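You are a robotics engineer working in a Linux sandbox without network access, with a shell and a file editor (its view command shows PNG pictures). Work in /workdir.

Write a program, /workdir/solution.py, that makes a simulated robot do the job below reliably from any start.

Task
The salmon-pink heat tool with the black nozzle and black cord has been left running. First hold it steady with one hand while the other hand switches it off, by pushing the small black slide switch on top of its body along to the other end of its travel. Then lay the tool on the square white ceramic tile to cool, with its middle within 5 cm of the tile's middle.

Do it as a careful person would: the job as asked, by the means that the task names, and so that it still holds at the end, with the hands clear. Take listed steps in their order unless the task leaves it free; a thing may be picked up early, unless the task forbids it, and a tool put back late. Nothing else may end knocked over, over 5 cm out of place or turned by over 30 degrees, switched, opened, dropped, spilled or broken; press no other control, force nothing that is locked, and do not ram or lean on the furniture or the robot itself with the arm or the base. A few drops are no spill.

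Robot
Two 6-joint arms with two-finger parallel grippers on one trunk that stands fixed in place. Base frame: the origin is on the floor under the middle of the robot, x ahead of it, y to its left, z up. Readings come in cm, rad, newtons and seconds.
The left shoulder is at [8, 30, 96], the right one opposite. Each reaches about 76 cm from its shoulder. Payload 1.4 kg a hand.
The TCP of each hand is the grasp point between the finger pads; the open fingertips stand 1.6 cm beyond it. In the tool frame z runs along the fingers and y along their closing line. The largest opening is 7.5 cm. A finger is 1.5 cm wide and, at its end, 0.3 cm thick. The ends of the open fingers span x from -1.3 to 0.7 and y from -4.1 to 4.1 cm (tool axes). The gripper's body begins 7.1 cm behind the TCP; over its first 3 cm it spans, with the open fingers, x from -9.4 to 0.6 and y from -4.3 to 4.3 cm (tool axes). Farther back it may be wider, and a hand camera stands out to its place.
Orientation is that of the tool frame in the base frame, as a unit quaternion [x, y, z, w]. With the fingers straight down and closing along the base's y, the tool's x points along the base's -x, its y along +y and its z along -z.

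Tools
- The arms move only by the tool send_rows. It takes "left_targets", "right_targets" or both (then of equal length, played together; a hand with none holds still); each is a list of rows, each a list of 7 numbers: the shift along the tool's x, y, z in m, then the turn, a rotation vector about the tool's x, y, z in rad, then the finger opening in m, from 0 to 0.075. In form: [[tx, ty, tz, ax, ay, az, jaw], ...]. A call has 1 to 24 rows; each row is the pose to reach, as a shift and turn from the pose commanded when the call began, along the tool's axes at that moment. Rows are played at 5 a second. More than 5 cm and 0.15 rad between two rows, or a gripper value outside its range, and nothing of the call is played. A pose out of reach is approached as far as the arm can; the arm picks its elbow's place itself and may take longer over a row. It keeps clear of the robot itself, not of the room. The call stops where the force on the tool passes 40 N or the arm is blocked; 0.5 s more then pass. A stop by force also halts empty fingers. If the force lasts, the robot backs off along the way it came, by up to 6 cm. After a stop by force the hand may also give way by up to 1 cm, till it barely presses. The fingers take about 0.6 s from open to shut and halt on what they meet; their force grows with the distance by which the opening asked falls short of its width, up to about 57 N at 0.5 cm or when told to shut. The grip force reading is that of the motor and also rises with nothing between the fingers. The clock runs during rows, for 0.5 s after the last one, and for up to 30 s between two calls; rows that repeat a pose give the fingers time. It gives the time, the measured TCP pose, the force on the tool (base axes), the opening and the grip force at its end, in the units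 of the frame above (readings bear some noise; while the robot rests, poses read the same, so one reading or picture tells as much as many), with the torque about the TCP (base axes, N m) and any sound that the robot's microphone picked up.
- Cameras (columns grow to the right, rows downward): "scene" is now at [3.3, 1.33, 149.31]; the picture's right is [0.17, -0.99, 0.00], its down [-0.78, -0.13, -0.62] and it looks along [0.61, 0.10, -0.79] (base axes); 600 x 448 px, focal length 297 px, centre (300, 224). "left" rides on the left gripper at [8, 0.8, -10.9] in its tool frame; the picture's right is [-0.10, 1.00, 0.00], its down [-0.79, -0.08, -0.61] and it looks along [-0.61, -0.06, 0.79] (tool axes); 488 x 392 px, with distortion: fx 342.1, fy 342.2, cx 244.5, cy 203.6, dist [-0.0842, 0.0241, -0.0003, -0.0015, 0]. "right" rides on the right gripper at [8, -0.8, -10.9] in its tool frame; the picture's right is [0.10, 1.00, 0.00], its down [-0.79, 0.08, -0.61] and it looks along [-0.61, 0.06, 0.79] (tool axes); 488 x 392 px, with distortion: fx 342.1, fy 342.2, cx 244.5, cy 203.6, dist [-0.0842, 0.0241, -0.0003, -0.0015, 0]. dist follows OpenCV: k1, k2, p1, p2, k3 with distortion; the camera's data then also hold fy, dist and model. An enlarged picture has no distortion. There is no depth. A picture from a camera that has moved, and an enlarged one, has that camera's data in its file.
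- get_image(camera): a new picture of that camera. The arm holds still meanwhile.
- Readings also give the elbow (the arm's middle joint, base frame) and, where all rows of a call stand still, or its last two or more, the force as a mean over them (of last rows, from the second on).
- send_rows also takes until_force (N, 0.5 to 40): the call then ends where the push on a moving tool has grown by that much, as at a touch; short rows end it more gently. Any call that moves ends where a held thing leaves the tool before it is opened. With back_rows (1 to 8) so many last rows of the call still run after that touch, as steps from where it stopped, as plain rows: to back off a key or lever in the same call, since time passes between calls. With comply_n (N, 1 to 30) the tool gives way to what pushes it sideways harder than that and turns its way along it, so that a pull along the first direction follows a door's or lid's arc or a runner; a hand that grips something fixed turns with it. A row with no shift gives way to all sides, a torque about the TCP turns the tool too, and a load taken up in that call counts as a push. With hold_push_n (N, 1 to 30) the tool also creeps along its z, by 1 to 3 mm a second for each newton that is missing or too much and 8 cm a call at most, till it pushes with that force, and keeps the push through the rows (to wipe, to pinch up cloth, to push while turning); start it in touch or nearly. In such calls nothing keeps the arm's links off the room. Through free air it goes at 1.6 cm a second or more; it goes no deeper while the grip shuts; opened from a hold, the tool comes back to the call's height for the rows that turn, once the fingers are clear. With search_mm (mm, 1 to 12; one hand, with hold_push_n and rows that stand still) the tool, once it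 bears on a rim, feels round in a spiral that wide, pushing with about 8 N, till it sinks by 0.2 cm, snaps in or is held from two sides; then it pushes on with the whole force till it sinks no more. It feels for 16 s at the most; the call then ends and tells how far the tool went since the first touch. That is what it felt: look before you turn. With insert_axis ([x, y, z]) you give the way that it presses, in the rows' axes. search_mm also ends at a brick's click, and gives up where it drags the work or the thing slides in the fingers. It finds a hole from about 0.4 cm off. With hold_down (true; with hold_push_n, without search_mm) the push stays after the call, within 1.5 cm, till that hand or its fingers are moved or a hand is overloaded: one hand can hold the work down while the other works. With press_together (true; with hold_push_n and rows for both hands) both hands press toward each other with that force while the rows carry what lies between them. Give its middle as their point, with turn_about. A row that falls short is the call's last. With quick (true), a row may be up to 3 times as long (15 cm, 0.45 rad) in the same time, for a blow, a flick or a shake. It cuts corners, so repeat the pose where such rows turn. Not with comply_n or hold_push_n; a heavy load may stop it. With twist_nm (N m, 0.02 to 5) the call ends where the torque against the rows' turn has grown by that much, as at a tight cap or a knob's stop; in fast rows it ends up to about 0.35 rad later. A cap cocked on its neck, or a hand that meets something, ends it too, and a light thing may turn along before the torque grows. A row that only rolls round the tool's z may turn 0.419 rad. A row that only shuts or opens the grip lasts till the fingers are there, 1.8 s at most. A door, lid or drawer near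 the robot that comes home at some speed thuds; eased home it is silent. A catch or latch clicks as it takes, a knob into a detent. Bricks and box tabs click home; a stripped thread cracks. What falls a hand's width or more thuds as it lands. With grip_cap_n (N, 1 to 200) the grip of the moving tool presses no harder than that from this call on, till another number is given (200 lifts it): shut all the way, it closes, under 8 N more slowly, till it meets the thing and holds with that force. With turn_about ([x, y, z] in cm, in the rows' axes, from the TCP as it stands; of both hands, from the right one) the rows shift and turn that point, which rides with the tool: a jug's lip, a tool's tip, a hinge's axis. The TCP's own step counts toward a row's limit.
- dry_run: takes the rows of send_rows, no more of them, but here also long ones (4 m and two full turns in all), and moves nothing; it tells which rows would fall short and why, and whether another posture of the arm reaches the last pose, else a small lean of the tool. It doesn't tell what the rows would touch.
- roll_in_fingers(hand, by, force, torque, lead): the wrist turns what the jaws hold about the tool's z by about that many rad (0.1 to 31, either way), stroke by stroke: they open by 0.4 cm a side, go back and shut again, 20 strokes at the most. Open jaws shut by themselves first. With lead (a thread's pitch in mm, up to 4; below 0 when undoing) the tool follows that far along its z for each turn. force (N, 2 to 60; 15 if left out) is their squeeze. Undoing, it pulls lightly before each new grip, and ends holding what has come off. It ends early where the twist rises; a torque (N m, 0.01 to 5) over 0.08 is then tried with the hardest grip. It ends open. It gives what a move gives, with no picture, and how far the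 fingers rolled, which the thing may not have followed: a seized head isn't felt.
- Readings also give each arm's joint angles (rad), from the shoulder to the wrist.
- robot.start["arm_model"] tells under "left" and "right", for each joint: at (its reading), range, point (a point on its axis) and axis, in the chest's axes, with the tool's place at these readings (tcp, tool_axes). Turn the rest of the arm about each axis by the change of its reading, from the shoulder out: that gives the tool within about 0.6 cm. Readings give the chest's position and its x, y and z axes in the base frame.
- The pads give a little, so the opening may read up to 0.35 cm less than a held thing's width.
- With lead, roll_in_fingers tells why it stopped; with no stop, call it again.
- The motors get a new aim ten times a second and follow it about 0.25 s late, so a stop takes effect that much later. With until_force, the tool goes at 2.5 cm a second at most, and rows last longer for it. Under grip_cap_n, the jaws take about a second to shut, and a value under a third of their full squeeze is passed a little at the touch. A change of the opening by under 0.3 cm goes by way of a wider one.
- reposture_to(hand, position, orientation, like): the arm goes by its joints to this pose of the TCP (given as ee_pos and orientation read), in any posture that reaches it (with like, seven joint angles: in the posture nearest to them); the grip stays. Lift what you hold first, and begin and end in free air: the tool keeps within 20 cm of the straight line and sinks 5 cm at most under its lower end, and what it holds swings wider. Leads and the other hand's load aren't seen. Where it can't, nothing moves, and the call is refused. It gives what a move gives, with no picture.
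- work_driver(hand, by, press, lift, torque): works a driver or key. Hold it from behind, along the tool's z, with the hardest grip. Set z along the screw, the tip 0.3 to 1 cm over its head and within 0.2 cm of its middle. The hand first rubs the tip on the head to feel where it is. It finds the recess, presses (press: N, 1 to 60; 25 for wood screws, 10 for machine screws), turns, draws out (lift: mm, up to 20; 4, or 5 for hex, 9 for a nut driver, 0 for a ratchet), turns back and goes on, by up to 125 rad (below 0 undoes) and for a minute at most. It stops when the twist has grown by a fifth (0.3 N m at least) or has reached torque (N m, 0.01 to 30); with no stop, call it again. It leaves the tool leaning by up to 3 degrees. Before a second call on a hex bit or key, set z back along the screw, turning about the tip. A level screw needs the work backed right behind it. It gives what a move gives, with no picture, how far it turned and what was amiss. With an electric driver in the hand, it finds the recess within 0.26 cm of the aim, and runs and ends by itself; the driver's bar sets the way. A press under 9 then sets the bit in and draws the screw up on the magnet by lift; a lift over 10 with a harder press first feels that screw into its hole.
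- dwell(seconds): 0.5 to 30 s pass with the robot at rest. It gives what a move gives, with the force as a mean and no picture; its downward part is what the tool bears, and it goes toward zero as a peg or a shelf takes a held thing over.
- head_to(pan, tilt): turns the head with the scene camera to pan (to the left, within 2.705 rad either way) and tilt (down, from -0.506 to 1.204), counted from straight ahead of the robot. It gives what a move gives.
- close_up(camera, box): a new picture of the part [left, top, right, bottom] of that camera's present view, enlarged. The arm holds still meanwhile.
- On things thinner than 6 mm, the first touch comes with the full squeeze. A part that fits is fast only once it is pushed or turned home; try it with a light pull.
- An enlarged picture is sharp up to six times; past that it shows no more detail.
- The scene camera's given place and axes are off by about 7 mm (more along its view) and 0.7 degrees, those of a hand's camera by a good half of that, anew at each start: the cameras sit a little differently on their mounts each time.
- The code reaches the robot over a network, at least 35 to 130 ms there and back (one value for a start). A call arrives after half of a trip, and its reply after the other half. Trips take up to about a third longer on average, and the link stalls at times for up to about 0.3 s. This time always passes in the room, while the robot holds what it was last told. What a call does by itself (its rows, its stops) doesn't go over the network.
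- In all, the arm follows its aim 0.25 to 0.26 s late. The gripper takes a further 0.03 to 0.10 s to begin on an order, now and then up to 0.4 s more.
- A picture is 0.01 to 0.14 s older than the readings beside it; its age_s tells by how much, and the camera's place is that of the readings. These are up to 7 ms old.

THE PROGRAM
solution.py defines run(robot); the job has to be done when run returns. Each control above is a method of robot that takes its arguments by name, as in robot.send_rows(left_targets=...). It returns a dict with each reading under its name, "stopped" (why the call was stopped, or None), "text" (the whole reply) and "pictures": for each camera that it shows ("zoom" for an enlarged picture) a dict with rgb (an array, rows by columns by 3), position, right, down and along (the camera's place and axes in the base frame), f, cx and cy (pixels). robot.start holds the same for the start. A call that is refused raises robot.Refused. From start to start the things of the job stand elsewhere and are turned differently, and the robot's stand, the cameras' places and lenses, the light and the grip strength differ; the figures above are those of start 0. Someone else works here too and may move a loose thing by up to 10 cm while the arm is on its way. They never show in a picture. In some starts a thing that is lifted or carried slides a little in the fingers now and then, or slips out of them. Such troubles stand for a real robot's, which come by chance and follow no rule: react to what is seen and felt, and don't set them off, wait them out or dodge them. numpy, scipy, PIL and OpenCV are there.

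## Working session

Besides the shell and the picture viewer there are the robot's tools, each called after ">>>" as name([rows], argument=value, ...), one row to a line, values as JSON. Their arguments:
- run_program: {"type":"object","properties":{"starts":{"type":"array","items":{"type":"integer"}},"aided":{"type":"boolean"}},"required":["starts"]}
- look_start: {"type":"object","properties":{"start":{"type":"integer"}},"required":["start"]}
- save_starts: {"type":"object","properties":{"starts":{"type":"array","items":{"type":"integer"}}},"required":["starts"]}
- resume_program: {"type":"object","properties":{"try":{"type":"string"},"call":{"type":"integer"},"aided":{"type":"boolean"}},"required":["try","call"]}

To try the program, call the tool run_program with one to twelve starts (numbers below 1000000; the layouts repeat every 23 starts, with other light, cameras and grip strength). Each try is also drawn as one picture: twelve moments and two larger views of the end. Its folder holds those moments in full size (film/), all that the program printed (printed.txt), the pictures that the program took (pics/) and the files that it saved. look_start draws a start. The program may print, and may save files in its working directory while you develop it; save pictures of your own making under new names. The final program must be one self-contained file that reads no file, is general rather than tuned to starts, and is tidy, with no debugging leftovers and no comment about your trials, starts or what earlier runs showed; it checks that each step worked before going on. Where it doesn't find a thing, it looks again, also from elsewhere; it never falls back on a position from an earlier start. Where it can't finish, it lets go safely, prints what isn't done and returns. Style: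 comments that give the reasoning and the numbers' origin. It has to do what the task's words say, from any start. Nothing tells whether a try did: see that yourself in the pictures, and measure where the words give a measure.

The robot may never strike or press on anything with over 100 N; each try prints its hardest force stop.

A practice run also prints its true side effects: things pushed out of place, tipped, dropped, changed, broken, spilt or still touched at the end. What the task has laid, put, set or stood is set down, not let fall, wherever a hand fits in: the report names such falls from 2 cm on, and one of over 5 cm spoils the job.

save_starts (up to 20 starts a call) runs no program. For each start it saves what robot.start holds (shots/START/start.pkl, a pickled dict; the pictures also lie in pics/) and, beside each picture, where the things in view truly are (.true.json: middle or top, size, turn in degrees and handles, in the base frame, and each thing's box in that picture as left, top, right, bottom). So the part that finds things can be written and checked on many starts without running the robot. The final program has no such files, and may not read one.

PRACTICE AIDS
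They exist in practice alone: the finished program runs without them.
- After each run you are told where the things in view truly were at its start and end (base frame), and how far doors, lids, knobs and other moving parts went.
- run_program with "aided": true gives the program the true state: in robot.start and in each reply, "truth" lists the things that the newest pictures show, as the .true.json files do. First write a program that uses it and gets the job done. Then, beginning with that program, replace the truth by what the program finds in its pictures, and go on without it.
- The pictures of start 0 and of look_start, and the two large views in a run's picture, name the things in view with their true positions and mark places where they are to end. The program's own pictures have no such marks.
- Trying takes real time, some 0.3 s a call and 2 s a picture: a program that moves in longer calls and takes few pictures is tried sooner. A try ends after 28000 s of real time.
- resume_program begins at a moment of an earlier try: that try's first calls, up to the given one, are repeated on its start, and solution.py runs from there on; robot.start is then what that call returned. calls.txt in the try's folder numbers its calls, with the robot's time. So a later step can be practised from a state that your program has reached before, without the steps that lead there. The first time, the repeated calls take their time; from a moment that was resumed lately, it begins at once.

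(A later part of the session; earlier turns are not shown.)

```bash
cd /workdir && cat src/c_arm.py src/d_plan.py
```

```text
# ---------------------------------------------------------------- the arms

# Links and limits, taken from the robot's arm model. The six joints are the azimuth, the
# shoulder, the elbow's bend from straight, and the wrist's pitch, tilt and spin.
SHOULDERS = {"left": np.array([6.0, 30.0, 96.0]), "right": np.array([6.0, -30.0, 96.0])}
SHOULDER_LINK, UPPER_ARM, FOREARM, WRIST_LINK = 2.0, 26.39, 25.23, 7.4
FOREARM_KINK = 0.24
WRIST = np.array([-4.39, 0.0, -16.64])
WRIST_LIMITS = np.array([1.536, 1.536, 2.059])
DOWN = np.diag([-1.0, 1.0, -1.0, 1.0])
OPEN = 7.5
# Parked out here, the hands hide nothing of the work from the head camera.
PARK = {"left": shift(30, 44, 95) @ turn(z=0.5) @ DOWN,
        "right": shift(32, -36, 95) @ turn(z=-0.2) @ DOWN}
BARE_VIEWS = {"left": [PARK["left"]] + [shift(28, y, 93) @ DOWN for y in (30, 20, 10)],
              "right": [shift(x, y, 93) @ DOWN for x, y in ((36, -12), (28, -8), (28, 0), (32, -4))]}


def solve_arm(side, pose):
    """The joints nearest to this pose of the hand, and how much room they leave to the arm's
    limits, in cm (0.08 rad counts as 1 cm; below 0 the pose is out of reach). It also takes
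    whole arrays of poses."""
    rows = np.moveaxis(pose, (-2, -1), (0, 1))
    x, y, z = (np.tensordot(WRIST, row[:3], 1) + row[3] - shoulder
               for row, shoulder in zip(rows, SHOULDERS[side]))
    azimuth = np.arctan2(y, x)
    ahead = np.cos(azimuth) * rows[0, :3] + np.sin(azimuth) * rows[1, :3]
    across = np.cos(azimuth) * rows[1, :3] - np.sin(azimuth) * rows[0, :3]
    lean = np.arctan2(ahead[2], -rows[2, 2])
    out = np.hypot(x, y) - SHOULDER_LINK - WRIST_LINK * np.sin(lean)
    up = z + WRIST_LINK * np.cos(lean)
    slack = UPPER_ARM + FOREARM - np.hypot(out, up)
    span = UPPER_ARM + FOREARM - np.maximum(slack, 0.2)
    bend = np.arccos(np.maximum((span ** 2 - UPPER_ARM ** 2 - FOREARM ** 2)
                                / (2 * UPPER_ARM * FOREARM), -1))
    shoulder = np.arctan2(out, up) - np.arctan2(FOREARM * np.sin(bend),
                                                UPPER_ARM + FOREARM * np.cos(bend))
    wrist = np.stack([np.pi - lean - shoulder - bend - FOREARM_KINK,
                      np.arcsin(np.clip(across[2], -1, 1)), np.arctan2(-across[0], across[1])], -1)
    room = np.minimum(slack, np.min(WRIST_LIMITS - np.abs(wrist), axis=-1) / 0.08)
    wrist = np.clip(wrist, 0.02 - WRIST_LIMITS, WRIST_LIMITS - 0.02)
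    return np.concatenate([np.stack([azimuth, shoulder, bend], -1), wrist], -1), room


def hand_pose(side, joints):
    azimuth, shoulder, bend, pitch, tilt, spin = joints
    lean = np.pi - shoulder - bend - FOREARM_KINK - pitch
    out = (SHOULDER_LINK + UPPER_ARM * np.sin(shoulder) + FOREARM * np.sin(shoulder + bend)
           + WRIST_LINK * np.sin(lean))
    up = (UPPER_ARM * np.cos(shoulder) + FOREARM * np.cos(shoulder + bend)
          - WRIST_LINK * np.cos(lean))
    return (shift(*SHOULDERS[side]) @ turn(z=azimuth) @ shift(out, 0, up) @ turn(y=-lean)
            @ turn(x=tilt) @ turn(z=spin) @ DOWN @ shift(*-WRIST))


class Arm:
    """One arm. It keeps the pose last commanded, since the rows of a call count from there."""

    def __init__(self, robot, side):
        self.robot, self.side = robot, side
        self.read(robot.start)
        self.command, self.jaw = self.pose, OPEN
        self.clicks = 0
        self.way_out = None
        self.camera_error = None
        self.camera_estimates = []
        self.calibrate(robot.start["pictures"][side])

    def read(self, reply):
        self.reply = reply
        self.pose = shift(*reply[f"{self.side}_ee_pos"])
        self.pose[:3, :3] = Rotation.from_quat(reply[f"{self.side}_orientation"]).as_matrix()
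        self.width = reply[f"{self.side}_width"]

    def play(self, poses):
        """Send these poses as rows. Sixteen to a call keep its whole turn small enough for
        the rotation vectors of neighbouring rows to stay within the allowed step."""
        for first in range(0, len(poses), 16):
            batch = poses[first:first + 16]
            steps = [invert(self.command) @ pose for pose in batch]
            rows = [[*map(float, step[:3, 3] / 100), *map(float, rotation_vector(step)),
                     self.jaw / 100] for step in steps]
            reply = self.robot.send_rows(**{f"{self.side}_targets": rows})
            self.read(reply)
            self.clicks += "click" in reply["text"]
            self.command = batch[-1]
            if reply["stopped"] or "out of reach" in reply["text"]:
                self.command = self.pose
                raise Setback(f"the {self.side} arm stopped: {reply['stopped'] or 'out of reach'}")

    def follow(self, path, step):
        """Go along path(0 to 1) by at most `step` cm a row, 0.03 rad counting as 1 cm. The last
        row is repeated, so that the arm is at rest for the readings and for a picture."""
        samples = [path(t) for t in np.linspace(0, 1, 21)]
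        changes = [invert(a) @ b for a, b in zip(samples, samples[1:])]
        length = 20 * max(max(np.linalg.norm(change[:3, 3]),
                              np.linalg.norm(rotation_vector(change)) / 0.03) for change in changes)
        times = np.linspace(0, 1, int(length / step) + 2)[1:]
        self.play([path(t) for t in (*times, 1)])

    def straight(self, goal, step=1.5):
        """Move in a straight line, as far as the joints allow."""
        start = self.command
        change = invert(start) @ goal

        def path(t):
            pose = start @ shift(*t * change[:3, 3]) @ turn(*t * rotation_vector(change))
            return hand_pose(self.side, solve_arm(self.side, pose)[0])

        self.follow(path, step)

    def nudge(self, offset, step=1.0):
        self.straight(shift(*offset) @ self.command, step)

    def relax(self):
        """Ask for the pose that the hand is in, so that it presses on nothing."""
        self.straight(self.pose)

    def settle(self, goal):
        """The soft joints stop up to 1 cm short, so what the readings miss is added on."""
        self.straight(goal)
        for _ in range(3):
            miss = goal[:3, 3] - self.pose[:3, 3]
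            if np.linalg.norm(miss) < 0.35:
                break
            self.nudge(np.clip(miss, -1, 1))

    def travel(self, goal):
        """A long move through free air. It goes by the joints, so all of it is within reach,
        and the shoulder first lifts the hand to about 17 cm above the table."""
        def raised(pose):
            lift = max(TABLE_Z + 17 - pose[2, 3], 0) / 45
            return solve_arm(self.side, pose)[0] - (0, lift, 0, 0, 0, 0)

        stops = [solve_arm(self.side, self.command)[0], raised(self.command), raised(goal),
                 solve_arm(self.side, goal)[0]]
        for a, b in zip(stops, stops[1:]):
            if np.abs(b - a).max() > 0.005:
                self.follow(lambda t, a=a, b=b: hand_pose(self.side, a + t * (b - a)), 3.2)

    def lag(self, direction):
        """How far the hand trails its command along this direction."""
        return (self.command - self.pose)[:3, 3] @ direction

    def touch(self, direction, limit):
        """Go on along this direction till the hand stops following, and tell whether it did.
        The arm gives about 2.5 N for each cm that it is held back, far less than the friction
        in its force readings, so the position is the better sense of touch. That friction
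        alone holds it back by up to 1.2 cm."""
        for _ in range(int(limit / 0.5)):
            before = self.pose[:3, 3]
            self.nudge(0.5 * direction)
            if (self.pose[:3, 3] - before) @ direction < 0.2 and self.lag(direction) > 1.3:
                return True
        return False

    def fingers(self, opening):
        self.jaw = opening
        self.play([self.command] * 3)

    def park(self):
        """Leave the work by the way out that was noted for it, and go aside."""
        way_out, self.way_out = self.way_out, None
        if way_out is not None:
            self.straight(way_out)
        self.travel(PARK[self.side])
        if self.jaw != OPEN:
            self.fingers(OPEN)

    def picture(self):
        return self.robot.get_image(camera=self.side)["pictures"][self.side]

    def view(self):
        return View(self.picture(), self.pose[:3, :3] @ self.camera_error)

    def calibrate(self, picture):
        """Take the camera's mounting error as known once two pictures agree on it."""
        error = mount_error(View(picture), self.pose)
        if error is not None:
            for earlier in self.camera_estimates:
                if np.linalg.norm(error - earlier) < 0.4:
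                    self.camera_error = (error + earlier) / 2
            self.camera_estimates.append(error)

    def prepare_camera(self):
        """Show the open fingertips against the bare front of the table till the camera's
        place is known. Failing that, the given place has to do."""
        for pose in BARE_VIEWS[self.side]:
            if self.camera_error is None:
                self.travel(pose)
                self.calibrate(self.picture())
        if self.camera_error is None:
            self.camera_error = np.median(self.camera_estimates or [np.zeros(3)], axis=0)


# ---------------------------------------------------------------- grasps and pushes

# The tool is carried this high: clear of the tile and the cord, yet with little way to fall.
CARRY_HEIGHT = 2.8
# Its weight pulls the hand down by about this much.
SAG = 1.6
CORD_END, NOZZLE_END = 1, -1
# The switching hand looks from these distances, drawn back along its fingers.
FAR_LOOK, NEAR_LOOK = 9.0, 3.5

# For keeping things apart they are covered with balls (x, y, z, radius). Those of the hand
# follow its given measures and its outline in the head camera's pictures.
FINGER_BALLS = np.array([(-0.3, 0.1, 1.0, 0.7), (-0.5, 0.3, -0.4, 0.9), (-0.9, 0.5, -2, 1.3),
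                         (-0.8, 0.8, -4, 1.3), (-2.8, 0.8, -4, 1.3), (-1, 1.1, -6, 1.4),
                         (-3.5, 1.1, -6, 1.4), (-6, 1.1, -6, 1.4)])
PALM_BALLS = np.array([(x, y, -8.2, 1.7) for x in (-0.8, -3.2, -5.6, -8) for y in (-3, 0, 3)]
                      + [(-8.5, 0, -10.5, 2), (-4.4, 0, -11, 3.4), (-4.4, 0, -14, 3.4),
                         (-4.4, 0, -18, 5.5), (9, 0, -12.3, 2)]
                      + [(x, 0, -12.6, 0.9) for x in (0.5, 2.5, 4.5, 6.5)])
# Points on the shut fingertips, which are 1.5 x 0.6 cm at their end and 2.1 x 1.2 cm at 2 cm up.
TIP_POINTS = np.array([(x, side * (0.3 + 0.15 * up), 1.6 - up) for up in np.linspace(0, 2, 21)
                       for x in np.linspace(-1.05 - 0.3 * up, 0.45, 16) for side in (-1, 1)])
HAND_CAMERA = np.array([8.0, 0.0, -10.9])
TOOL_BALLS = np.array([(x, 0, 0, np.interp(x, *np.vstack([NOZZLE, BODY]).T))
                       for x in range(-10, 13)] + [(x, 0, 2.4, 0.8) for x in (1, 2)])
HOT_AIR_BALLS = np.array([(x, 0, 0, 2.0) for x in range(-20, -10, 2)])


def hand_balls(opening):
    finger = FINGER_BALLS + (0, opening / 2, 0, 0)
    return np.vstack([finger, finger * (1, -1, 1, 1), PALM_BALLS])


def placed(poses, balls):
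    """The balls at each of these poses."""
    return np.array([np.column_stack([apply(pose, balls[:, :3]), balls[:, 3]]) for pose in poses])


def gaps(sets, balls):
    """The least gap between each of these sets of balls and one other set."""
    flat = sets.reshape(-1, 4)
    nearest = (cdist(flat[:, :3], balls[:, :3]) - balls[:, 3]).min(axis=1) - flat[:, 3]
    return nearest.reshape(len(sets), -1).min(axis=1)


def tightness(room, least):
    """The cost of having this much room, in cm: none from 2.5 cm on, infinite under `least`.
    All costs of the plan are on this scale."""
    return np.where(room < least, np.inf, 1.5 * np.maximum(2.5 - room, 0))


def palm_cost(poses):
    """The cost of how near the hand's body and camera come to the tool and to the tile."""
    balls = placed(poses, PALM_BALLS)
    height = (balls[..., 2] - balls[..., 3]).min(axis=1) + RADIUS - TILE_THICKNESS
    return tightness(np.minimum(gaps(balls, TOOL_BALLS), height), 0.8)


def grasp_pose(x, camera_end, lean, roll):
    """A hand's pose in the tool's frame: astride the barrel at x, its camera toward one end,
    leaning toward that end and rolled about the barrel. Rolled, it takes the barrel less deep,
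    so that the lower finger clears the table."""
    return (turn(x=roll) @ shift(x, 0, 0.2 + 1.8 * abs(roll))
            @ turn(z=np.pi if camera_end == CORD_END else 0) @ turn(y=-lean) @ DOWN)


def list_grasps():
    """The usable grasps and their costs. Upright and near the middle is the surest."""
    choices = list(itertools.product((-1.5, 2, 6), (CORD_END, NOZZLE_END),
                                     np.radians(range(-15, 51, 5)), np.radians(range(-20, 21, 10))))
    poses = np.array([grasp_pose(*choice) for choice in choices])
    x, _, lean, roll = np.array(choices).T
    costs = palm_cost(poses) / 2 + abs(x - 2) / 3 + abs(lean - 0.2) / 0.5 + (roll / 0.25) ** 2
    return poses[costs < np.inf], costs[costs < np.inf]


def backed_off(grasp, height, aside=0.0):
    """The grasp drawn off the barrel by this height, and moved toward its camera's end."""
    outward = -grasp[:3, 2] * (0, 1, 1)
    offset = height * outward / np.linalg.norm(outward) + (aside * np.sign(grasp[0, 0]), 0, 0)
    return shift(*offset) @ grasp


def list_pushes():
    """The usable ways to push and their costs. Each is the pose of a hand with shut fingers in
    the tool's axes. The origin is at the foot of the face with which they meet the switch."""
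    poses, costs = [], []
    for bearing, lean, spin in itertools.product(range(-120, 121, 15), range(10, 61, 10),
                                                 range(-120, 121, 15)):
        pose = (turn(z=np.radians(bearing)) @ turn(y=-np.radians(lean))
                @ turn(z=np.radians(spin)) @ DOWN)
        ahead, aside, height = apply(pose, TIP_POINTS).T
        low = height < height.min() + 0.45
        # The fingers must meet the switch low, on its face. If they overhang it by more than
        # 15 degrees, they come down on its top edge and ride over it.
        if low[np.argmax(ahead - 0.27 * height)]:
            pose = shift(-ahead[low].max(), -aside[low].mean(), -height.min()) @ pose
            eye = apply(pose, HAND_CAMERA + (0, 0, -NEAR_LOOK))
            poses.append(pose)
            # Seen from less than 35 degrees up, the switch has less and less salmon around it.
            # The wider the face, the more the aim may be off.
            costs.append(6 * max(0.57 - eye[2] / np.linalg.norm(eye), 0) + abs(lean - 35) / 25
                         + 1.7 - np.ptp(aside[low]))
    poses = np.array(poses)
    costs = np.array(costs) + palm_cost(shift(z=RADIUS) @ poses)
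    return poses[costs < 3.5], costs[costs < 3.5]


def looking(push, back):
    """The pose in the tool's frame from which this push's hand looks at the switch. The switch
    has to lie on the camera's side of the fingers, or they hide it."""
    behind = max(-push[:3, 0] @ (SWITCH_OFF, 0, -0.6), 0)
    return shift(0, 0, RADIUS + 1) @ push @ shift(x=-behind, z=-back)


def push_stations(push):
    """The poses in the tool's frame that bound this push: both ends of its stroke and its look."""
    return [shift(-0.7, 0, RADIUS + 1.2) @ push, shift(1.7, 0, RADIUS) @ push,
            looking(push, FAR_LOOK)]


def pair_costs(grasps, pushes):
    """For each grasp and each push, the cost of how near the two hands come to one another.
    The holding hand also has to stay out of the other's line of sight to the switch."""
    swept = []
    for push in pushes:
        sights = [np.linspace(apply(looking(push, back), HAND_CAMERA), (1.4, 0, 3), 8)
                  for back in (NEAR_LOOK, FAR_LOOK)]
        swept.append(np.vstack([*placed(push_stations(push), hand_balls(0)),
                                np.column_stack([np.vstack(sights), np.zeros(16)])]))
    swept = np.array(swept)
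    # Only a grasp behind the switch leaves room for the other hand.
    room = [gaps(swept, balls) if grasp[0, 3] > 4 else np.zeros(len(swept))
            for grasp, balls in zip(grasps, placed(grasps, hand_balls(2 * RADIUS)))]
    return 2.5 * tightness(np.array(room), 1.5)


def likeness(poses, pose):
    """How like this pose the others are: 1 for the same, a third at 2 cm or 20 degrees off."""
    change = poses - pose
    return np.exp(-np.sum(change[:, :3, :3] ** 2, axis=(1, 2)) / 0.24
                  - np.sum(change[:, :3, 3] ** 2, axis=1) / 4)


# ---------------------------------------------------------------- planning

OTHER = {"left": "right", "right": "left"}
# The cord's socket is in the wall behind the table. Some 10 cm of error here do no harm,
# as it only serves to rank places.
SOCKET = np.array([120.0, 6.0])
REGRASP_COST = 6.0


def between(start, goal, t):
    """The level pose on the way from start (t = 0) to goal (t = 1)."""
    return lying(*(1 - t) * start[:3, 3] + t * goal[:3, 3],
                 heading(start) + t * wrap(heading(goal) - heading(start)))


def way(start, goal):
    """How far the tool's ends move between two poses, roughly."""
    return distance(start, goal) + HALF_LENGTH * abs(wrap(heading(goal) - heading(start)))


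def cord_cost(place, first, for_good=False):
    """How ill the cord takes to this place of the tool. It springs back toward the shape it
    had at first, so it turns a tool that is let go at another angle to it; drawn taut or
    wound up it drags the tool, and swung to the left it sweeps over the papers there. Bent back
    by more than 2.3 rad it runs along the hot nozzle, which must not be left so for good."""
    def cord(pose):
        end = apply(pose, (12, 0, 0))[:2]
        x, y = SOCKET - end
        # From a tool that points its cord's end at the robot, the cord curls round by the right.
        bend = (wrap(heading(first) + 1.4) - 1.4 + wrap(heading(pose) - heading(first))
                - np.arctan2(y, x))
        # The length taken up, with a bend of about 3 cm radius. The whole cord has some 88 cm.
        return end[1], bend, np.hypot(x, y) + 3 * abs(bend - np.sin(bend))

    (side_0, bend_0, length_0), (side, bend, length) = cord(first), cord(place)
    return (((bend - bend_0) / 0.7) ** 2
            + (max(length - 78, 0) / 6) ** 2 + 1.5 * max(length - max(length_0, 87), 0)
            + max(abs(bend) - (2.3 if for_good else max(abs(bend_0), 2.9)), 0) / 0.12
            + max(side - max(side_0, 12), 0) / 2)


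def tile_gap(place, tile):
    """How far the tool's side stays from the tile's edge. Its nozzle passes over the tile."""
    points = apply(invert(tile) @ place, [(x, 0, 0) for x in (-4, 0, 4, 9)])[:, :2]
    return np.linalg.norm(np.maximum(np.abs(points) - TILE_SIDE / 2, 0), axis=1).min() - RADIUS


def strain(side, places, poses, lifts=(0, CARRY_HEIGHT + SAG)):
    """For each place of the tool and each pose in its frame, the cost of the arm's reach."""
    world = np.asarray(places)[:, None] @ np.asarray(poses)
    return tightness(np.min([solve_arm(side, shift(z=z) @ world)[1] for z in lifts], axis=0), 0.4)


def wrist_sides(side, places, poses):
    """For each place and each pose in the tool's frame, how far the wrist is out to its side."""
    return np.sign(SHOULDERS[side][1]) * np.asarray(places)[:, 1] @ (poses @ (*WRIST, 1)).T


def list_places(tool, tile, first):
    """Places for the tool with their costs, and which of them are on the tile. The first one
    is where the tool lies."""
    table = [shift(x, y) @ tool @ turn(z=np.radians(yaw)) for x in range(-18, 10, 3)
             for y in range(-24, 7, 3) for yaw in range(-75, 76, 15)]
    # Past the tile the table ends, and nearer than 38 cm the hands would crowd the trunk.
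    table = [place for place in table if place[0, 3] > 38 and place[1, 3] > tile[1, 3]
             and tile_gap(place, tile) > 1 and cord_cost(place, first) < 9]
    # Where an arm's reach ends, up to 2 of the 5 cm allowed are given up toward its shoulder.
    middle = tile[:3, 3] + (0, 0, RADIUS)
    ways = [(shoulder - middle) * (1, 1, 0) for shoulder in SHOULDERS.values()]
    shorts = [np.zeros(3)] + [cm * v / np.linalg.norm(v) for cm in (1, 2) for v in ways]
    places = [tool, *table] + [lying(*middle + short, yaw) for short in shorts
                               for yaw in np.radians(range(0, 360, 10))]
    on_tile = np.arange(len(places)) > len(table)
    costs = np.array([cord_cost(place, first, there) + way(tool, place) / 15
                      + 2 * there * distance(place, tile) for place, there in zip(places, on_tile)])
    # Staying saves a lift, and whatever the cord could do there it has done already.
    costs[0] = -1.5
    return np.array(places), costs, on_tile


class Planner:
    """Chooses grasps, pushes and places by what the whole rest of the job costs. A grasp either
    serves the next step, or brings the tool to a place on the table from which another does.
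    Arrays of costs have a row for each place and a column for each grasp."""

    def __init__(self):
        self.grasps, costs = list_grasps()
        self.grasp_costs = {side: costs.copy() for side in OTHER}
        self.in_hot_air = gaps(placed(self.grasps, PALM_BALLS), HOT_AIR_BALLS) < 0.5
        self.pushes, self.push_costs = list_pushes()
        self.stations = np.array([push_stations(push) for push in self.pushes])
        self.pair_costs = pair_costs(self.grasps, self.pushes)
        self.first = None
        self.places = self.pick = self.bring = self.release = self.work = None

    def pushing(self, side, places):
        """For each grasp of the other hand in turn, what each push costs this hand at each of
        these places, and which pushes those are."""
        costs = self.push_costs + np.max([strain(side, places, stations, (0,))
                                          for stations in self.stations.swapaxes(0, 1)], axis=0)
        own = wrist_sides(side, places, self.stations[:, 1])
        for pairs, other in zip(self.pair_costs, wrist_sides(OTHER[side], places, self.grasps).T):
            fit = np.flatnonzero(pairs < np.inf)
            # With each wrist on its own side, the arms do not cross on their way.
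            yield np.where(own[:, fit] + other[:, None] > 6, costs[:, fit] + pairs[fit], np.inf), fit

    def update(self, tool, tile, running):
        self.first = tool if self.first is None else self.first
        self.places, costs, on_tile = list_places(tool, tile, self.first)
        halfway = [between(tool, place, 0.5) for place in self.places]
        self.pick, self.bring, self.work, arrive = {}, {}, {}, {}
        for side in OTHER:
            reach = strain(side, self.places, self.grasps)
            self.pick[side] = reach + self.grasp_costs[side]
            arrive[side] = reach + costs[:, None]
            # On the way from here the wrist may meet its stop.
            self.bring[side] = arrive[side] + strain(side, halfway, self.grasps) / 2
            self.work[side] = np.full(reach.shape, np.inf)

        def taking_anew(step):
            return REGRASP_COST + np.min([self.pick[side] + step[side].min(axis=0)
                                          for side in OTHER], axis=(0, 2))

        # What is left to do once the tool is let go at each place.
        self.release = np.where(on_tile, 0, taking_anew({side: arrive[side][on_tile]
                                                         for side in OTHER}))
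        if not running:
            return
        for side in OTHER:
            self.pick[side] += 6 * self.in_hot_air
            # What is left to do if the tool is held at each place for switching off.
            pushing = [pushes.min(axis=1, initial=np.inf)
                       for pushes, _ in self.pushing(OTHER[side], self.places[~on_tile])]
            self.work[side][~on_tile] = (np.transpose(pushing)
                                         + (self.bring[side] + self.release[:, None]).min(axis=0))
        self.release = np.where(on_tile, np.inf, taking_anew({side: arrive[side] + self.work[side]
                                                              for side in OTHER}))

    def onward(self, side):
        return self.bring[side] + np.minimum(self.work[side], self.release[:, None])

    def choose_grasp(self):
        """The hand and the number of the best grasp. Grasps like it then count as worse, so
        that a setback is not repeated the same way."""
        totals = {side: self.pick[side][0] + self.onward(side).min(axis=0) for side in OTHER}
        side = cheapest((costs.min(), side) for side, costs in totals.items())[1]
        if side is None:
            raise Setback("no grasp reaches the tool")
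        index = totals[side].argmin()
        self.grasp_costs[side] += 2 * likeness(self.grasps, self.grasps[index])
        return side, index

    def choose_place(self, side, index):
        """Where this grasp takes the tool next (None if it stays), and whether it is to be
        switched off there."""
        costs = self.onward(side)[:, index]
        best = costs.argmin()
        if costs[best] == np.inf:
            raise Setback("this grasp leads nowhere")
        return self.places[best] if best else None, self.work[side][best, index] <= self.release[best]

    def choose_push(self, side, index, tool):
        """The best push of this hand while the other holds the tool by that grasp."""
        costs, fit = list(self.pushing(side, [tool]))[index]
        if costs.min(initial=np.inf) == np.inf:
            raise Setback(f"the {side} hand does not reach the switch")
        push = self.pushes[fit[costs.argmin()]]
        self.push_costs += 2 * likeness(self.pushes, push)
        return push
```

```bash
cd /workdir && cat src/e_job.py; cat dev/build.sh dev/hook.py dev/show.sh
```

```text
# ---------------------------------------------------------------- the job

UP = np.array([0.0, 0.0, 1.0])
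# The barrel is 4.5 to 4.8 cm thick where it is taken, and the pads give up to 0.35 cm.
HELD_WIDTH = (4.1, 5.2)
SWITCH_MIDWAY = (SWITCH_ON + SWITCH_OFF) / 2
# The task allows 5 cm; the rest is left for the error of measuring.
ON_TILE = 3.5


class Job:
    """Poses from the head camera are kept in the frame of the arms' readings."""

    def __init__(self, robot):
        self.robot = robot
        self.arms = {side: Arm(robot, side) for side in SHOULDERS}
        self.planner = Planner()
        self.running, self.pushed = True, False
        self.tool = self.tile = None
        self.scene = None
        self.scene_error = np.zeros(3)
        # The arm whose fingers are around the tool, its grasp, and whether it bears the tool.
        self.carrier = self.grasp = None
        self.lifted = False
        # Whether the tool got to where it lies by being set down, not by slipping.
        self.laid = False

    # ------------------------------------------------------------ looking with the head

    def enlarged(self, pose, radius):
        """A new, enlarged view from the head camera of what lies within `radius` of a pose."""
        middle = pose[:3, 3]
        half = radius * self.scene.f / self.scene.local(middle)[2] * np.array([4 / 3, 1])
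        size = np.array([self.scene.width, self.scene.height])
        centre = np.clip(self.scene.project(middle), half, size - half)
        box = [int(value) for value in (*centre - half, *centre + half)]
        return View(self.robot.close_up(camera="scene", box=box)["pictures"]["zoom"],
                    self.scene_error)

    def overviews(self):
        """Views of the table from ever other places, each with a way to look closer."""
        for pan, tilt in ((0.05, 0.9), (0.4, 0.8), (-0.3, 1.0)):
            self.robot.head_to(pan=pan, tilt=tilt)
            picture = self.robot.get_image(camera="scene")["pictures"]["scene"]
            self.scene = View(picture, self.scene_error)
            yield self.scene, self.enlarged
        arm = self.arms["left"]
        arm.prepare_camera()
        for x, y, yaw in ((36, 16, -0.4), (40, 2, -0.6), (40, 26, 0)):
            arm.travel(shift(x, y, TABLE_Z + 26) @ turn(z=yaw) @ turn(y=-0.25) @ DOWN)
            view = arm.view()
            yield view, lambda pose, radius, view=view: view

    def note_switch(self, switch):
        """Believe a picture that shows the switch clearly toward one end of its travel. The
        tool is known to run at first, so it only counts as off once it has been pushed."""
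        if switch is not None and abs(switch[0] - SWITCH_MIDWAY) > 0.15:
            self.running = switch[0] < SWITCH_MIDWAY or not self.pushed

    def survey(self):
        """Find the tool and the tile anew."""
        tool = tile = None
        for view, closer in self.overviews():
            for guess in search_tool(view) if tool is None else ():
                close = closer(guess, 14)
                tool = locate_tool(close, guess, SEARCHED)
                if tool is not None:
                    eye = close.origin
                    self.note_switch(find_switch(close, tool))
                    break
            # The tool may hide so much of the tile that only an enlarged picture shows it.
            for guess in (find_tile(view, self.tile), self.tile):
                if tile is None and guess is not None:
                    tile = find_tile(closer(guess, 18), self.tile)
            if tool is not None and tile is not None:
                # The height of what the tool lies on fixes its distance better than its size.
                rest = TABLE_Z + RADIUS + TILE_THICKNESS * (distance(tool, tile) < TILE_SIDE / 2)
                ray = tool[:3, 3] - eye
                self.tool = lying(*eye + ray * (rest - eye[2]) / ray[2], heading(tool))
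                self.tile = tile
                return
        raise Setback(f"the {'heat tool' if tool is None else 'tile'} is nowhere to be seen")

    # ------------------------------------------------------------ taking and carrying

    def take(self, arm, grasp):
        """Close in on the tool by the hand's own camera, and grip it."""
        arm.prepare_camera()
        # From here the fingertips clear the switch by 2 cm and the whole barrel is in view.
        arm.travel(self.tool @ backed_off(grasp, 6.8, 4))
        tool = locate_tool(arm.view(), self.tool, HANDED_OVER)
        if tool is None or way(self.tool, tool) > 4.5:
            raise Setback("the tool is no longer where it was")
        tool = levelled(tool, grasp[0, 3])
        # Up to about 2.5 cm, the difference is the head camera's error, which the tile shares.
        if distance(tool, self.tool) < 2.5:
            error = (tool - self.tool)[:3, 3] * (1, 1, 0)
            self.scene_error += error
            self.tile = shift(*error) @ self.tile
        if strain(arm.side, [tool], [grasp]) == np.inf:
            raise Setback("the tool lies too far off for this grasp")
        # The hand's angle reads up to 6 degrees wrong, which costs 1 mm for each cm it goes
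        # blind. So it looks again with the fingertips level with the barrel's top.
        self.carrier, self.grasp = arm, grasp
        arm.straight(tool @ backed_off(grasp, 3.5, 1))
        view = arm.view()
        closer = fit_tool(view, tool, np.multiply(JUST_SEEN, (2, 2, 1.5, 1.5, 1)))
        tool = tool if closer is None else levelled(closer, grasp[0, 3])
        if mismatch(view, tool) > 0.2:
            raise Setback("the tool is no longer between the fingers")
        arm.settle(tool @ grasp)
        if np.linalg.norm((arm.pose - tool @ grasp)[:3, 3]) > 1.0:
            raise Setback("the fingers did not get down around the barrel")
        arm.fingers(0)
        self.tool = tool
        self.check_hold()

    def holds(self):
        return self.carrier.jaw == 0 and HELD_WIDTH[0] < self.carrier.width < HELD_WIDTH[1]

    def check_hold(self):
        if not self.holds():
            raise Setback(f"the fingers are {self.carrier.width} cm apart, not on the barrel")

    def carry(self, goal):
        """Lift the tool and bring it over the goal. The arm's sag changes along the way, so
        it goes in legs of about 9 cm and corrects its height after each."""
        arm, start = self.carrier, self.tool
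        sag = arm.command[2, 3] - arm.pose[2, 3] if self.lifted else SAG
        self.lifted, self.laid = True, False
        for t in np.linspace(0, 1, int(way(start, goal) / 9) + 2):
            self.tool = between(start, goal, t)
            target = shift(z=CARRY_HEIGHT) @ self.tool @ self.grasp
            arm.straight(shift(z=sag) @ target)
            self.check_hold()
            sag = np.clip(sag + 0.7 * (target[2, 3] - arm.pose[2, 3]), 0, 2 * SAG)

    def set_down(self):
        """Lower the tool till what is beneath bears it."""
        arm = self.carrier
        goal = self.tool @ self.grasp
        # Half of the level miss goes with the sag, once the table takes the weight.
        arm.nudge((*(goal - arm.pose)[:2, 3] / 2, (goal - arm.command)[2, 3]), step=0.6)
        if not arm.touch(-UP, 5):
            raise Setback("nothing bears the tool")
        self.lifted = False
        self.tool = levelled(arm.pose @ invert(self.grasp), self.grasp[0, 3])
        self.check_hold()
        self.laid = True

    def move_on(self, number):
        """Bring the held tool to its next place, and tell whether it is to be switched off there.
        The tile is looked for before and after the carry, since someone may have moved it."""
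        switching = False
        for _ in range(4):
            tile = find_tile(self.enlarged(self.tile, 22), self.tile)
            if self.lifted and (tile is None or distance(tile, self.tile) < 2):
                break
            self.tile = self.tile if tile is None else tile
            self.planner.update(self.tool, self.tile, self.running)
            place, switching = self.planner.choose_place(self.carrier.side, number)
            if place is None:
                break
            self.carry(place)
        if self.lifted:
            self.set_down()
        return switching

    def clear_hands(self):
        """Set down what is held, let go and park both hands."""
        for arm in self.arms.values():
            if arm is not self.carrier:
                arm.park()
        if self.carrier is not None:
            arm = self.carrier
            # Fingers that are closer than the nozzle's width have lost the tool. Lowered, they
            # would come down on it.
            if self.lifted and arm.width > 2.5:
                self.set_down()
            # With the pressure taken off first, the hand stays put as the fingers open.
            arm.relax()
            arm.fingers(OPEN)
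            self.carrier, self.lifted = None, False
            arm.way_out = arm.command @ invert(self.grasp) @ backed_off(self.grasp, 7.5, 1)
            arm.park()

    # ------------------------------------------------------------ the switch

    def switch_off(self, number):
        """With one hand holding the tool down, slide the switch with the other."""
        self.carrier.nudge(-1.2 * UP)
        arm = self.arms[OTHER[self.carrier.side]]
        arm.prepare_camera()
        arm.fingers(0)
        push = self.planner.choose_push(arm.side, number, self.tool)
        far = self.tool @ looking(push, FAR_LOOK)
        arm.travel(far)
        arm.way_out = far
        tool = locate_tool(arm.view(), self.tool, HANDED_OVER)
        if tool is None:
            raise Setback(f"the {arm.side} hand does not see the tool")
        for tries_left in (3, 2, 1, 0):
            tool, switch = self.look_at_switch(arm, tool, push)
            self.note_switch(switch)
            if not self.running:
                break
            if switch is None or not tries_left:
                raise Setback("the switch is hidden" if tries_left else "the switch did not move")
            self.check_hold()
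            clicks = arm.clicks
            track = self.land_fingertips(arm, tool, switch, push)
            if track is not None:
                self.slide_fingertips(arm, track, tool @ push, push)
            # The switch clicks each time it snaps over. The head camera checks it again later.
            self.pushed, self.running = True, (arm.clicks - clicks) % 2 == 0
            if not self.running:
                break
        arm.park()

    @staticmethod
    def look_at_switch(arm, tool, push):
        arm.straight(levelled(tool) @ looking(push, NEAR_LOOK))
        view = arm.view()
        tool = locate_tool(view, tool, HANDED_OVER)
        if tool is None:
            raise Setback(f"the {arm.side} hand lost sight of the tool")
        return levelled(tool), find_switch(view, tool)

    @staticmethod
    def land_fingertips(arm, tool, switch, push):
        """Set the fingertips on the barrel 1.1 cm before the switch. Return the tool's pose,
        rolled till the switch is on top, or None with the fingertips lifted again."""
        place, roll = switch
        spot = np.array([place + SWITCH_BOX[0][0] - 1.1, 0, RADIUS])
        track = tool @ turn(x=roll)
        outward = track[:3, 2]
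        aim = track @ shift(*spot) @ shift(z=1.4) @ turn(x=-roll) @ push
        for tries_left in (2, 1, 0):
            arm.settle(aim)
            arm.nudge(-1.5 * outward, step=0.5)
            touched = arm.touch(-outward, 4.5)
            view = arm.view()
            seen = fit_tool(view, tool, JUST_SEEN)
            track = track if seen is None else levelled(seen) @ turn(x=roll)
            # One picture is unsure about distance, by about 1 cm. But the fingertips lie on the
            # barrel now, good to 0.3 cm, so where the line of sight through them meets it.
            tip = (arm.pose @ invert(push))[:3, 3]
            ray = (tip - view.origin) / np.linalg.norm(tip - view.origin)
            errors = np.linspace(-2.5, 2.5, 101)
            sight = apply(invert(track), tip + errors[:, None] * ray)
            landed = sight[np.hypot((np.hypot(*sight[:, 1:].T) - RADIUS) / 0.3, errors).argmin()]
            miss = (spot - landed) * (1, 1, 0)
            # With 0.4 cm to one side, half of the switch's face is still met. The last landing
            # is used wherever it may meet the switch at all.
            if touched and abs(miss[1]) < (0.4 if tries_left else 1.0) and miss[0] > -0.9:
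                return shift(*tip - apply(track, landed)) @ track
            arm.relax()
            arm.nudge(3 * outward)
            aim = shift(*track[:3, :3] @ np.clip(miss, -1.2, 1.2)) @ aim
        return None

    def slide_fingertips(self, arm, track, attitude, push):
        """Slide the fingertips toward the cord till the switch clicks, and lift them. Riding on
        the barrel, they cannot pass over the switch, which is only 0.6 cm high."""
        along, across, outward = track[:3, :3].T
        self.carrier.read(arm.reply)
        held_at, clicks = self.carrier.pose, arm.clicks
        for _ in range(20):
            # The holding hand gives a little, and the tool with it.
            self.carrier.read(arm.reply)
            now = shift(*(self.carrier.pose - held_at)[:3, 3]) @ track
            x, y, _ = (invert(now) @ arm.pose @ invert(push))[:3, 3]
            # Where the arm is softest, 5.5 cm of lag are 7 N; 3 N go into friction alone.
            if arm.clicks > clicks or x > SWITCH_OFF + 0.4 or arm.lag(along) > 5.5:
                break
            # The wrist bends by several degrees under the push. Taking that back keeps the
            # hands apart.
            arm.straight(shift(*0.5 * along - np.clip(0.6 * y, -0.3, 0.3) * across) @ arm.command
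                         @ turn(*0.6 * rotation_vector(invert(arm.pose) @ attitude)))
        arm.nudge(0.3 * along)
        # More up than back, or fingertips that lie on the switch might drag it along.
        arm.relax()
        arm.nudge(3 * outward - 0.8 * along)

    # ------------------------------------------------------------ one round

    def advance(self):
        """Look at the table and do what one grasp can do. Tell whether all was done already."""
        self.survey()
        if self.laid and not self.running and distance(self.tool, self.tile) < ON_TILE:
            return True
        self.planner.update(self.tool, self.tile, self.running)
        side, number = self.planner.choose_grasp()
        print(f"The {side} hand takes the tool.")
        self.take(self.arms[side], self.planner.grasps[number])
        if self.move_on(number):
            self.switch_off(number)
            print("The tool is switched off.")
            self.move_on(number)
        return False


def run(robot):
    job = Job(robot)
    # Three rounds do the job: bring the tool within reach, switch it off and lay it down,
    # check. The others are for setbacks.
    for _ in range(12):
        try:
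            job.clear_hands()
            if job.advance():
                print("Done: the heat tool is off and lies on the tile.")
                return
        except (Setback, robot.Refused) as trouble:
            print(f"Setback: {trouble}.")
    try:
        job.clear_hands()
    except (Setback, robot.Refused) as trouble:
        print(f"The hands are not clear: {trouble}.")
    print("Not done: the heat tool is " + ("still running." if job.running else
                                           "off, but was not seen lying on the tile."))
#!/bin/sh
cd /workdir
cat src/a_head.py src/b_vision.py src/c_arm.py src/d_plan.py src/e_job.py > solution.py
if [ "$1" = dev ]; then
cat dev/hook.py >> solution.py
sed -i 's/^            # With 0.4 cm to one side, half/            _d("landing",touched,landed.round(2),miss.round(2),seen is None)\n&/' solution.py
fi
python3 -m py_compile solution.py && wc -l solution.py


# ======== development only
import pickle as _pk
_LOG=[]; _ST={'truth':None,'t':0}
def _f(P): return 'None' if P is None else f"({P[0,3]:.1f},{P[1,3]:.1f},{P[2,3]:.1f} y{np.degrees(heading(P)):.0f} t{np.degrees(np.arcsin(P[2,0])):.0f})"
def _tr():
    o=''
    for t in _ST['truth'] or []:
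        if t['name']=='craft heat tool': o+=f" T{t['centre']} y{t['yaw']} t{t['tilt']}"
        if t['name']=='heat tool switch': o+=f" sw{t['now']}"
    return o
def _d(*a): _LOG.append(f"{_ST['t']:.0f}s "+' '.join(map(str,a)))
class _R:
    def __init__(s,r): s.r=r; s.start=r.start; s.Refused=r.Refused; s.n=0
    def __getattr__(s,name):
        def call(**k):
            r=getattr(s.r,name)(**k); s.n+=1; _ST['t']=r.get('time_s',_ST['t'])
            if r.get('truth'): _ST['truth']=r['truth']
            if r.get('stopped') or 'heard' in r['text'] or 'reach' in r['text']: _d(s.n,name,r.get('stopped'),[l for l in r['text'].split('\n') if 'heard' in l or 'reach' in l])
            if r.get('pictures'): _d('pic',s.n,list(r['pictures']),_tr())
            return r
        return call
def _wrap(owner,name,show):
    f=owner[name] if isinstance(owner,dict) else getattr(owner,name)
    def g(*a,**k):
        try: r=f(*a,**k)
        except Setback as e:
            _d(name,'SETBACK',e); raise
        _d(name,show(a,r)); return r
    if isinstance(owner,dict): owner[name]=g
    else: setattr(owner,name,staticmethod(g) if isinstance(owner.__dict__[name],staticmethod) else g)
_G=globals()
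_clip=np.clip
_wrap(_G,'locate_tool',lambda a,r:_f(r)+('' if r is None else ' mm%.3f'%mismatch(a[0],r)))
_wrap(_G,'find_switch',lambda a,r:r and (round(r[0],2),round(np.degrees(r[1]))))
_wrap(_G,'find_tile',lambda a,r:_f(r))
_wrap(_G,'mount_error',lambda a,r:None if r is None else r.round(2))
def _fg(g):
    R=g[:3,:3]; roll=np.degrees(np.arctan(R[2,1]/R[1,1])); end='C' if g[0,0]>0 else 'N'
    return f"[{end} x{g[0,3]:.0f} l{np.degrees(np.arcsin(-R[0,2]*np.sign(g[0,0]))):.0f} r{roll:.0f}]"
def _fq(q):
    b=np.arctan2(q[1,2],q[0,2]); l=np.arccos(-q[2,2]); r=turn(y=l)@turn(z=-b)@q@DOWN
    return f"<b{np.degrees(b):.0f} l{np.degrees(l):.0f} s{np.degrees(heading(r)):.0f}>"
_wrap(Planner,'choose_grasp',lambda a,r:r[0]+_fg(a[0].grasps[r[1]]))
_wrap(Planner,'choose_place',lambda a,r:(_f(r[0]),bool(r[1])))
_wrap(Planner,'choose_push',lambda a,r:_fq(r))
_wrap(Arm,'straight',lambda a,r:f"{a[0].side} at{a[0].pose[:3,3].round(1)} err{(a[0].pose-a[0].command)[:3,3].round(1)} {np.degrees(np.linalg.norm(rotation_vector(invert(a[0].pose)@a[0].command))):.0f}deg w{a[0].width}")
_wrap(Job,'land_fingertips',lambda a,r:_f(r)+('' if r is None else ' tip%s'%(invert(r)@a[0].pose@invert(a[3]))[:3,3].round(2)))
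for _n in('take','carry','set_down','switch_off','move_on','survey','clear_hands'): _wrap(Job,_n,lambda a,r:'ok '+_f(a[0].tool))
def _peek(arm,tag):
    if 'truth' in arm.robot.start:
        _d('peek',tag); arm.robot.close_up(camera='scene',box=[200,130,400,280])
_fing=Arm.fingers
def _fingers(s,o):
    held=s.jaw==0 and s.width>2
    if held: _peek(s,'before open')
    _fing(s,o)
    if held: _peek(s,'after open')
Arm.fingers=_fingers
_run=run
def run(robot):
    try: _run(_R(robot))
    finally: open('debug.txt','w').write('\n'.join(_LOG)+'\n')
#!/bin/sh
# brief log of a run folder
grep -v "straight \|^[0-9]*s pic\|find_tile\|mount\|peek\|clear_hands\|move_on ok\|carry ok" $1/debug.txt | cut -c1-150
```

```bash
cd /workdir && ls runs && cat dev/k5.py dev/k6.py dev/k10.py && grep -n -v "straight " runs/*_start25/debug.txt | cut -c1-170 | sed -n 1,80p
```

```text
003_start0
004_start17
005_start17
006_start0
006_start1
006_start10
006_start12
006_start14
006_start15
006_start16
006_start19
006_start22
006_start27
006_start6
006_start9
007_start1
007_start17
008_start0
008_start10
008_start14
008_start3
008_start4
008_start6
009_start16
010_start16
011_start0
011_start3
011_start4
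012_start4
013_start13
013_start16
013_start4
014_start20
014_start23
014_start40
014_start8
015_start11
015_start14
015_start22
015_start6
016_start29
016_start34
016_start37
016_start45
017_start24
017_start25
017_start28
017_start30
018_start32
018_start33
018_start35
018_start38
# regression of locate_tool / find_switch / search_tool on saved pictures: python3 k5.py SRC_DIR out.pkl
import sys,glob,json,re,pickle,time
SRC=sys.argv[1]
exec(''.join(open(SRC+'/'+f).read() for f in('a_head.py','b_vision.py')))
from multiprocessing import Pool
cv2.setNumThreads(1)
def load(f):
    p=json.load(open(f[:-4]+'.json')); p['rgb']=cv2.imread(f)[:,:,::-1].copy(); return p
items=[]
for d in sorted(glob.glob('../runs/01[1345678]_start*')+glob.glob('../runs/00[678]_start*')):
    try: L=open(d+'/debug.txt').read().split('\n')
    except OSError: continue
    fs=[f for f in sorted(glob.glob(d+'/pics/*.png')) if '/000_' not in f]
    idx=[i for i,l in enumerate(L) if re.match(r'\d+s pic ',l)]
    if len(fs)!=len(idx): print('skip',d,len(fs),len(idx)); continue
    n=0
    for f,i in zip(fs,idx):
        m=re.search(r'T\[(.*?)\] y(\S+) t(\S+)(?: sw(\S+))?',L[i])
        if not m or 'mount' in L[i+1] or 'scene' in f: continue
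        if 'zoom' in f and 'locate_tool' not in L[i+1]: continue
        n+=1
        if n>24: break
        items.append((f,[float(a) for a in m[1].split(',')],float(m[2]),m[4] and float(m[4])))
def one(it):
    f,c,yaw,sw=it; v=View(load(f)); rng=np.random.default_rng(abs(hash(tuple(c)))%1000)
    G=lying(*(np.array(c)+rng.normal(0,0.7,3)*(1,1,0)),np.radians(yaw+rng.normal(0,2)))
    T=locate_tool(v,G,SEARCHED if 'zoom' in f else HANDED_OVER)
    return f,c,yaw,sw,T,None if T is None else mismatch(v,T),None if T is None else find_switch(v,T)
def two(i):
    th=[t for t in json.load(open(f'../shots/{i}/pics/000_scene.true.json'))['things'] if t['name']=='craft heat tool']
    v=View(load(f'../shots/{i}/pics/000_scene.png')); r=search_tool(v); k=find_tile(v,None)
    return i,[(round(float(np.hypot(*(p[:2,3]-th[0]['centre'][:2]))),1),round(np.degrees(wrap(heading(p)-np.radians(th[0]['yaw']))))) for p in r],k is not None
if __name__=='__main__':
    t=time.time()
    with Pool(2) as p: R=p.map(one,items,4); S=p.map(two,range(23))
    pickle.dump(R,open(sys.argv[2],'wb')); print(len(R),round(time.time()-t),'s')
    for kind in('zoom','left','right'):
        X=[r for r in R if kind in r[0]]; ok=[r for r in X if r[4] is not None]
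        e=np.array([np.degrees(wrap(heading(r[4])-np.radians(r[2]))) for r in ok]); dz=np.array([r[4][2,3]-r[1][2] for r in ok])
        on=[r[6][0] for r in ok if r[6] and r[3] is not None and r[3]>0.8]; off=[r[6][0] for r in ok if r[6] and r[3] is not None and r[3]<0.1]
        print(kind,len(X),'None',len(X)-len(ok),'mm',np.percentile([r[5] for r in ok],[50,90,100]).round(3),'yaw',np.percentile(abs(e),[50,90,100]).round(1),'dz',np.percentile(dz,[5,50,95]).round(1),'on',np.percentile(on,[0,5,50,95,100]).round(2),'off',np.percentile(off,[0,5,50,95,100]).round(2),'noswitch',sum(r[6] is None for r in ok))
    print([r[0][8:] for r in R if r[4] is None]); print(S)
from k3 import *
import sys
d=sys.argv[1]; G=lying(*map(float,sys.argv[2].split(',')[:3]),np.radians(float(sys.argv[2].split(',')[3])))
side=sys.argv[3] if len(sys.argv)>3 else 'right'
fs=[f for f in sorted(glob.glob(f'../runs/{d}/pics/*_{side}.png')) if '/000_' not in f]
a,b=(int(x) for x in sys.argv[4:6]) if len(sys.argv)>5 else (0,9)
ims=[]
block=np.array(list(itertools.product(*SWITCH_BOX)))
for f in fs[a:b]:
    p=load(f); v=View(p); T=locate_tool(v,G,HANDED_OVER); sw=None if T is None else find_switch(v,levelled(T) if 0 else T)
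    im=draw(p,v,T,f[-13:-4]+(' %.2f %.0f'%(sw[0],np.degrees(sw[1])) if sw else ''))
    if sw:
        c=v.project(apply(T@turn(x=sw[1]),block+(sw[0],0,0)))*2+.5; cv2.polylines(im,[cv2.convexHull(c.astype(np.int32))],True,(255,255,0),1)
    ims.append(im[100:640,130:850]); print(f[-13:],None if T is None else (T[:3,3].round(1),round(np.degrees(heading(T))),round(np.degrees(np.arcsin(T[2,0]))),round(mismatch(v,T),3)),sw)
mont(ims,'m.png',3,600,450)
import pickle,sys,glob,re,numpy as np
for fn in sys.argv[1:]:
    R=pickle.load(open(fn,'rb')); used={}
    for d in {r[0].split('/pics')[0] for r in R}:
        L=open(d+'/debug.txt').read().split('\n'); fs=[f for f in sorted(glob.glob(d+'/pics/*.png')) if '/000_' not in f]
        idx=[i for i,l in enumerate(L) if re.match(r'\d+s pic ',l)]
        for f,i in zip(fs,idx): used[f]='find_switch' in L[i+2]
    print(fn)
    for f,c,yaw,sw,T,mm,s in R:
        if T is None: print('  None',f[8:]); continue
        if used[f] and sw is not None and (s is None or abs(s[0]-(1.9-sw))>0.33 or abs(s[1])>0.3): print('  ',f[8:],sw,s and np.round(s,2))
    # consistency of consecutive hand pictures of one arm while the tool lies still
    D=[(np.linalg.norm(a[4][:3,3]-b[4][:3,3]),b[0][8:]) for a,b in zip(R,R[1:]) if a[4] is not None and b[4] is not None and 'zoom' not in a[0] and a[0][-8:]==b[0][-8:] and a[0][:20]==b[0][:20] and np.linalg.norm(np.subtract(a[1],b[1]))<0.3]
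    print('  steps',len(D),np.percentile([d[0] for d in D],[50,75,90,95,100]).round(2),[(round(d[0],1),d[1]) for d in sorted(D)[-8:]])
1:0s mount_error [-0.17  0.1   0.23]
2:0s mount_error None
3:10s clear_hands ok None
4:11s pic 6 ['scene']  T[55.4, 8.7, 78.4] y0.0 t0
5:11s pic 7 ['zoom']  T[55.4, 8.7, 78.4] y0.0 t0 sw0.9
6:11s locate_tool (57.0,9.2,78.4 y1 t1) mm0.016
7:11s find_switch (1.04, 0)
8:11s find_tile (56.0,-8.3,76.7 y-18 t0)
9:11s pic 8 ['zoom']  T[55.4, 8.7, 78.4] y0.0 t0 sw0.9
10:11s find_tile (56.0,-8.3,76.7 y-18 t0)
11:11s survey ok (56.9,9.2,78.4 y1 t0)
12:11s choose_grasp left[N x6 l30 r-20]
13:11s pic 9 ['left']  T[55.4, 8.7, 78.4] y0.0 t0 sw0.9
14:11s mount_error [-0.22  0.07  0.23]
15:21s pic 13 ['left']  T[55.4, 8.7, 78.4] y0.0 t0 sw0.9
16:21s locate_tool (55.2,8.3,78.0 y3 t-2) mm0.012
18:23s pic 15 ['left']  T[55.4, 8.7, 78.4] y0.0 t0 sw0.9
21:27s take ok (55.2,8.3,77.9 y3 t0)
22:27s pic 19 ['zoom']  T[55.4, 8.7, 78.4] y0.0 t0 sw0.9
23:27s find_tile (54.4,-9.3,76.7 y-18 t0)
24:27s choose_place ('None', True)
25:27s move_on ok (55.2,8.3,77.9 y3 t0)
27:32s pic 22 ['right']  T[55.4, 8.6, 78.4] y0.0 t0 sw0.9
28:32s mount_error [-0.2   0.04  0.39]
29:34s pic 24 ['right']  T[55.4, 8.6, 78.4] y0.0 t0 sw0.9
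30:34s mount_error [-0.21  0.05  0.38]
31:35s choose_push <b45 l50 s-105>
32:41s pic 29 ['right']  T[55.5, 8.6, 78.4] y0.0 t0 sw0.9
33:41s locate_tool (56.0,7.4,75.8 y-2 t-4) mm0.008
35:43s pic 31 ['right']  T[55.5, 8.6, 78.4] y0.0 t0 sw0.9
36:43s locate_tool (57.1,8.5,74.8 y-0 t-6) mm0.029
37:43s find_switch (1.96, -3)
42:48s pic 36 ['right']  T[55.6, 8.7, 78.4] y0.0 t0 sw0.8
43:48s landing True [2.66 0.61 2.68] [-2.42 -0.61 -0.  ] False
49:55s pic 42 ['right']  T[55.6, 8.7, 78.4] y0.0 t0 sw0.89
50:55s landing True [ 1.55 -0.19  2.74] [-1.31  0.19 -0.  ] False
56:62s pic 48 ['right']  T[55.6, 8.7, 78.4] y0.0 t0 sw0.9
57:62s landing True [-0.41 -0.2   2.66] [ 0.65  0.2  -0.  ] False
58:62s land_fingertips (55.7,8.5,75.7 y-1 t0) tip[-0.41 -0.2   2.66]
67:71s 57 send_rows None ['heard: click']
72:83s switch_off ok (55.2,8.3,77.9 y3 t0)
73:83s pic 65 ['zoom']  T[55.9, 8.6, 78.4] y0.0 t0 sw0.0
74:83s find_tile (54.4,-9.3,76.7 y-18 t0)
75:83s choose_place ('(52.8,-8.1,79.1 y30 t0)', False)
80:90s carry ok (52.8,-8.1,79.1 y30 t0)
81:90s pic 70 ['zoom']  T[51.8, -7.0, 82.4] y27.0 t3 sw-0.0
82:90s find_tile (54.1,-9.5,76.7 y-18 t0)
88:97s set_down ok (53.5,-8.2,78.7 y30 t0)
89:97s move_on ok (53.5,-8.2,78.7 y30 t0)
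91:98s peek before open
92:98s pic 77 ['zoom']  T[53.3, -8.0, 79.2] y27.0 t2 sw-0.0
93:100s peek after open
94:100s pic 79 ['zoom']  T[53.2, -8.0, 79.1] y26.0 t0 sw0.0
96:109s clear_hands ok (53.5,-8.2,78.7 y30 t0)
97:110s pic 85 ['scene']  T[53.3, -8.1, 79.2] y26.0 t2 sw0.0
98:110s pic 86 ['zoom']  T[53.3, -8.1, 79.2] y26.0 t2 sw0.0
99:110s locate_tool (54.0,-8.7,78.3 y27 t2) mm0.013
100:110s find_switch (2.04, 3)
101:110s find_tile (54.4,-9.3,76.7 y-18 t0)
102:110s pic 87 ['zoom']  T[53.3, -8.1, 79.2] y26.0 t2 sw0.0
103:110s find_tile (54.1,-9.5,76.7 y-18 t0)
104:110s survey ok (53.4,-8.6,79.1 y27 t0)
```

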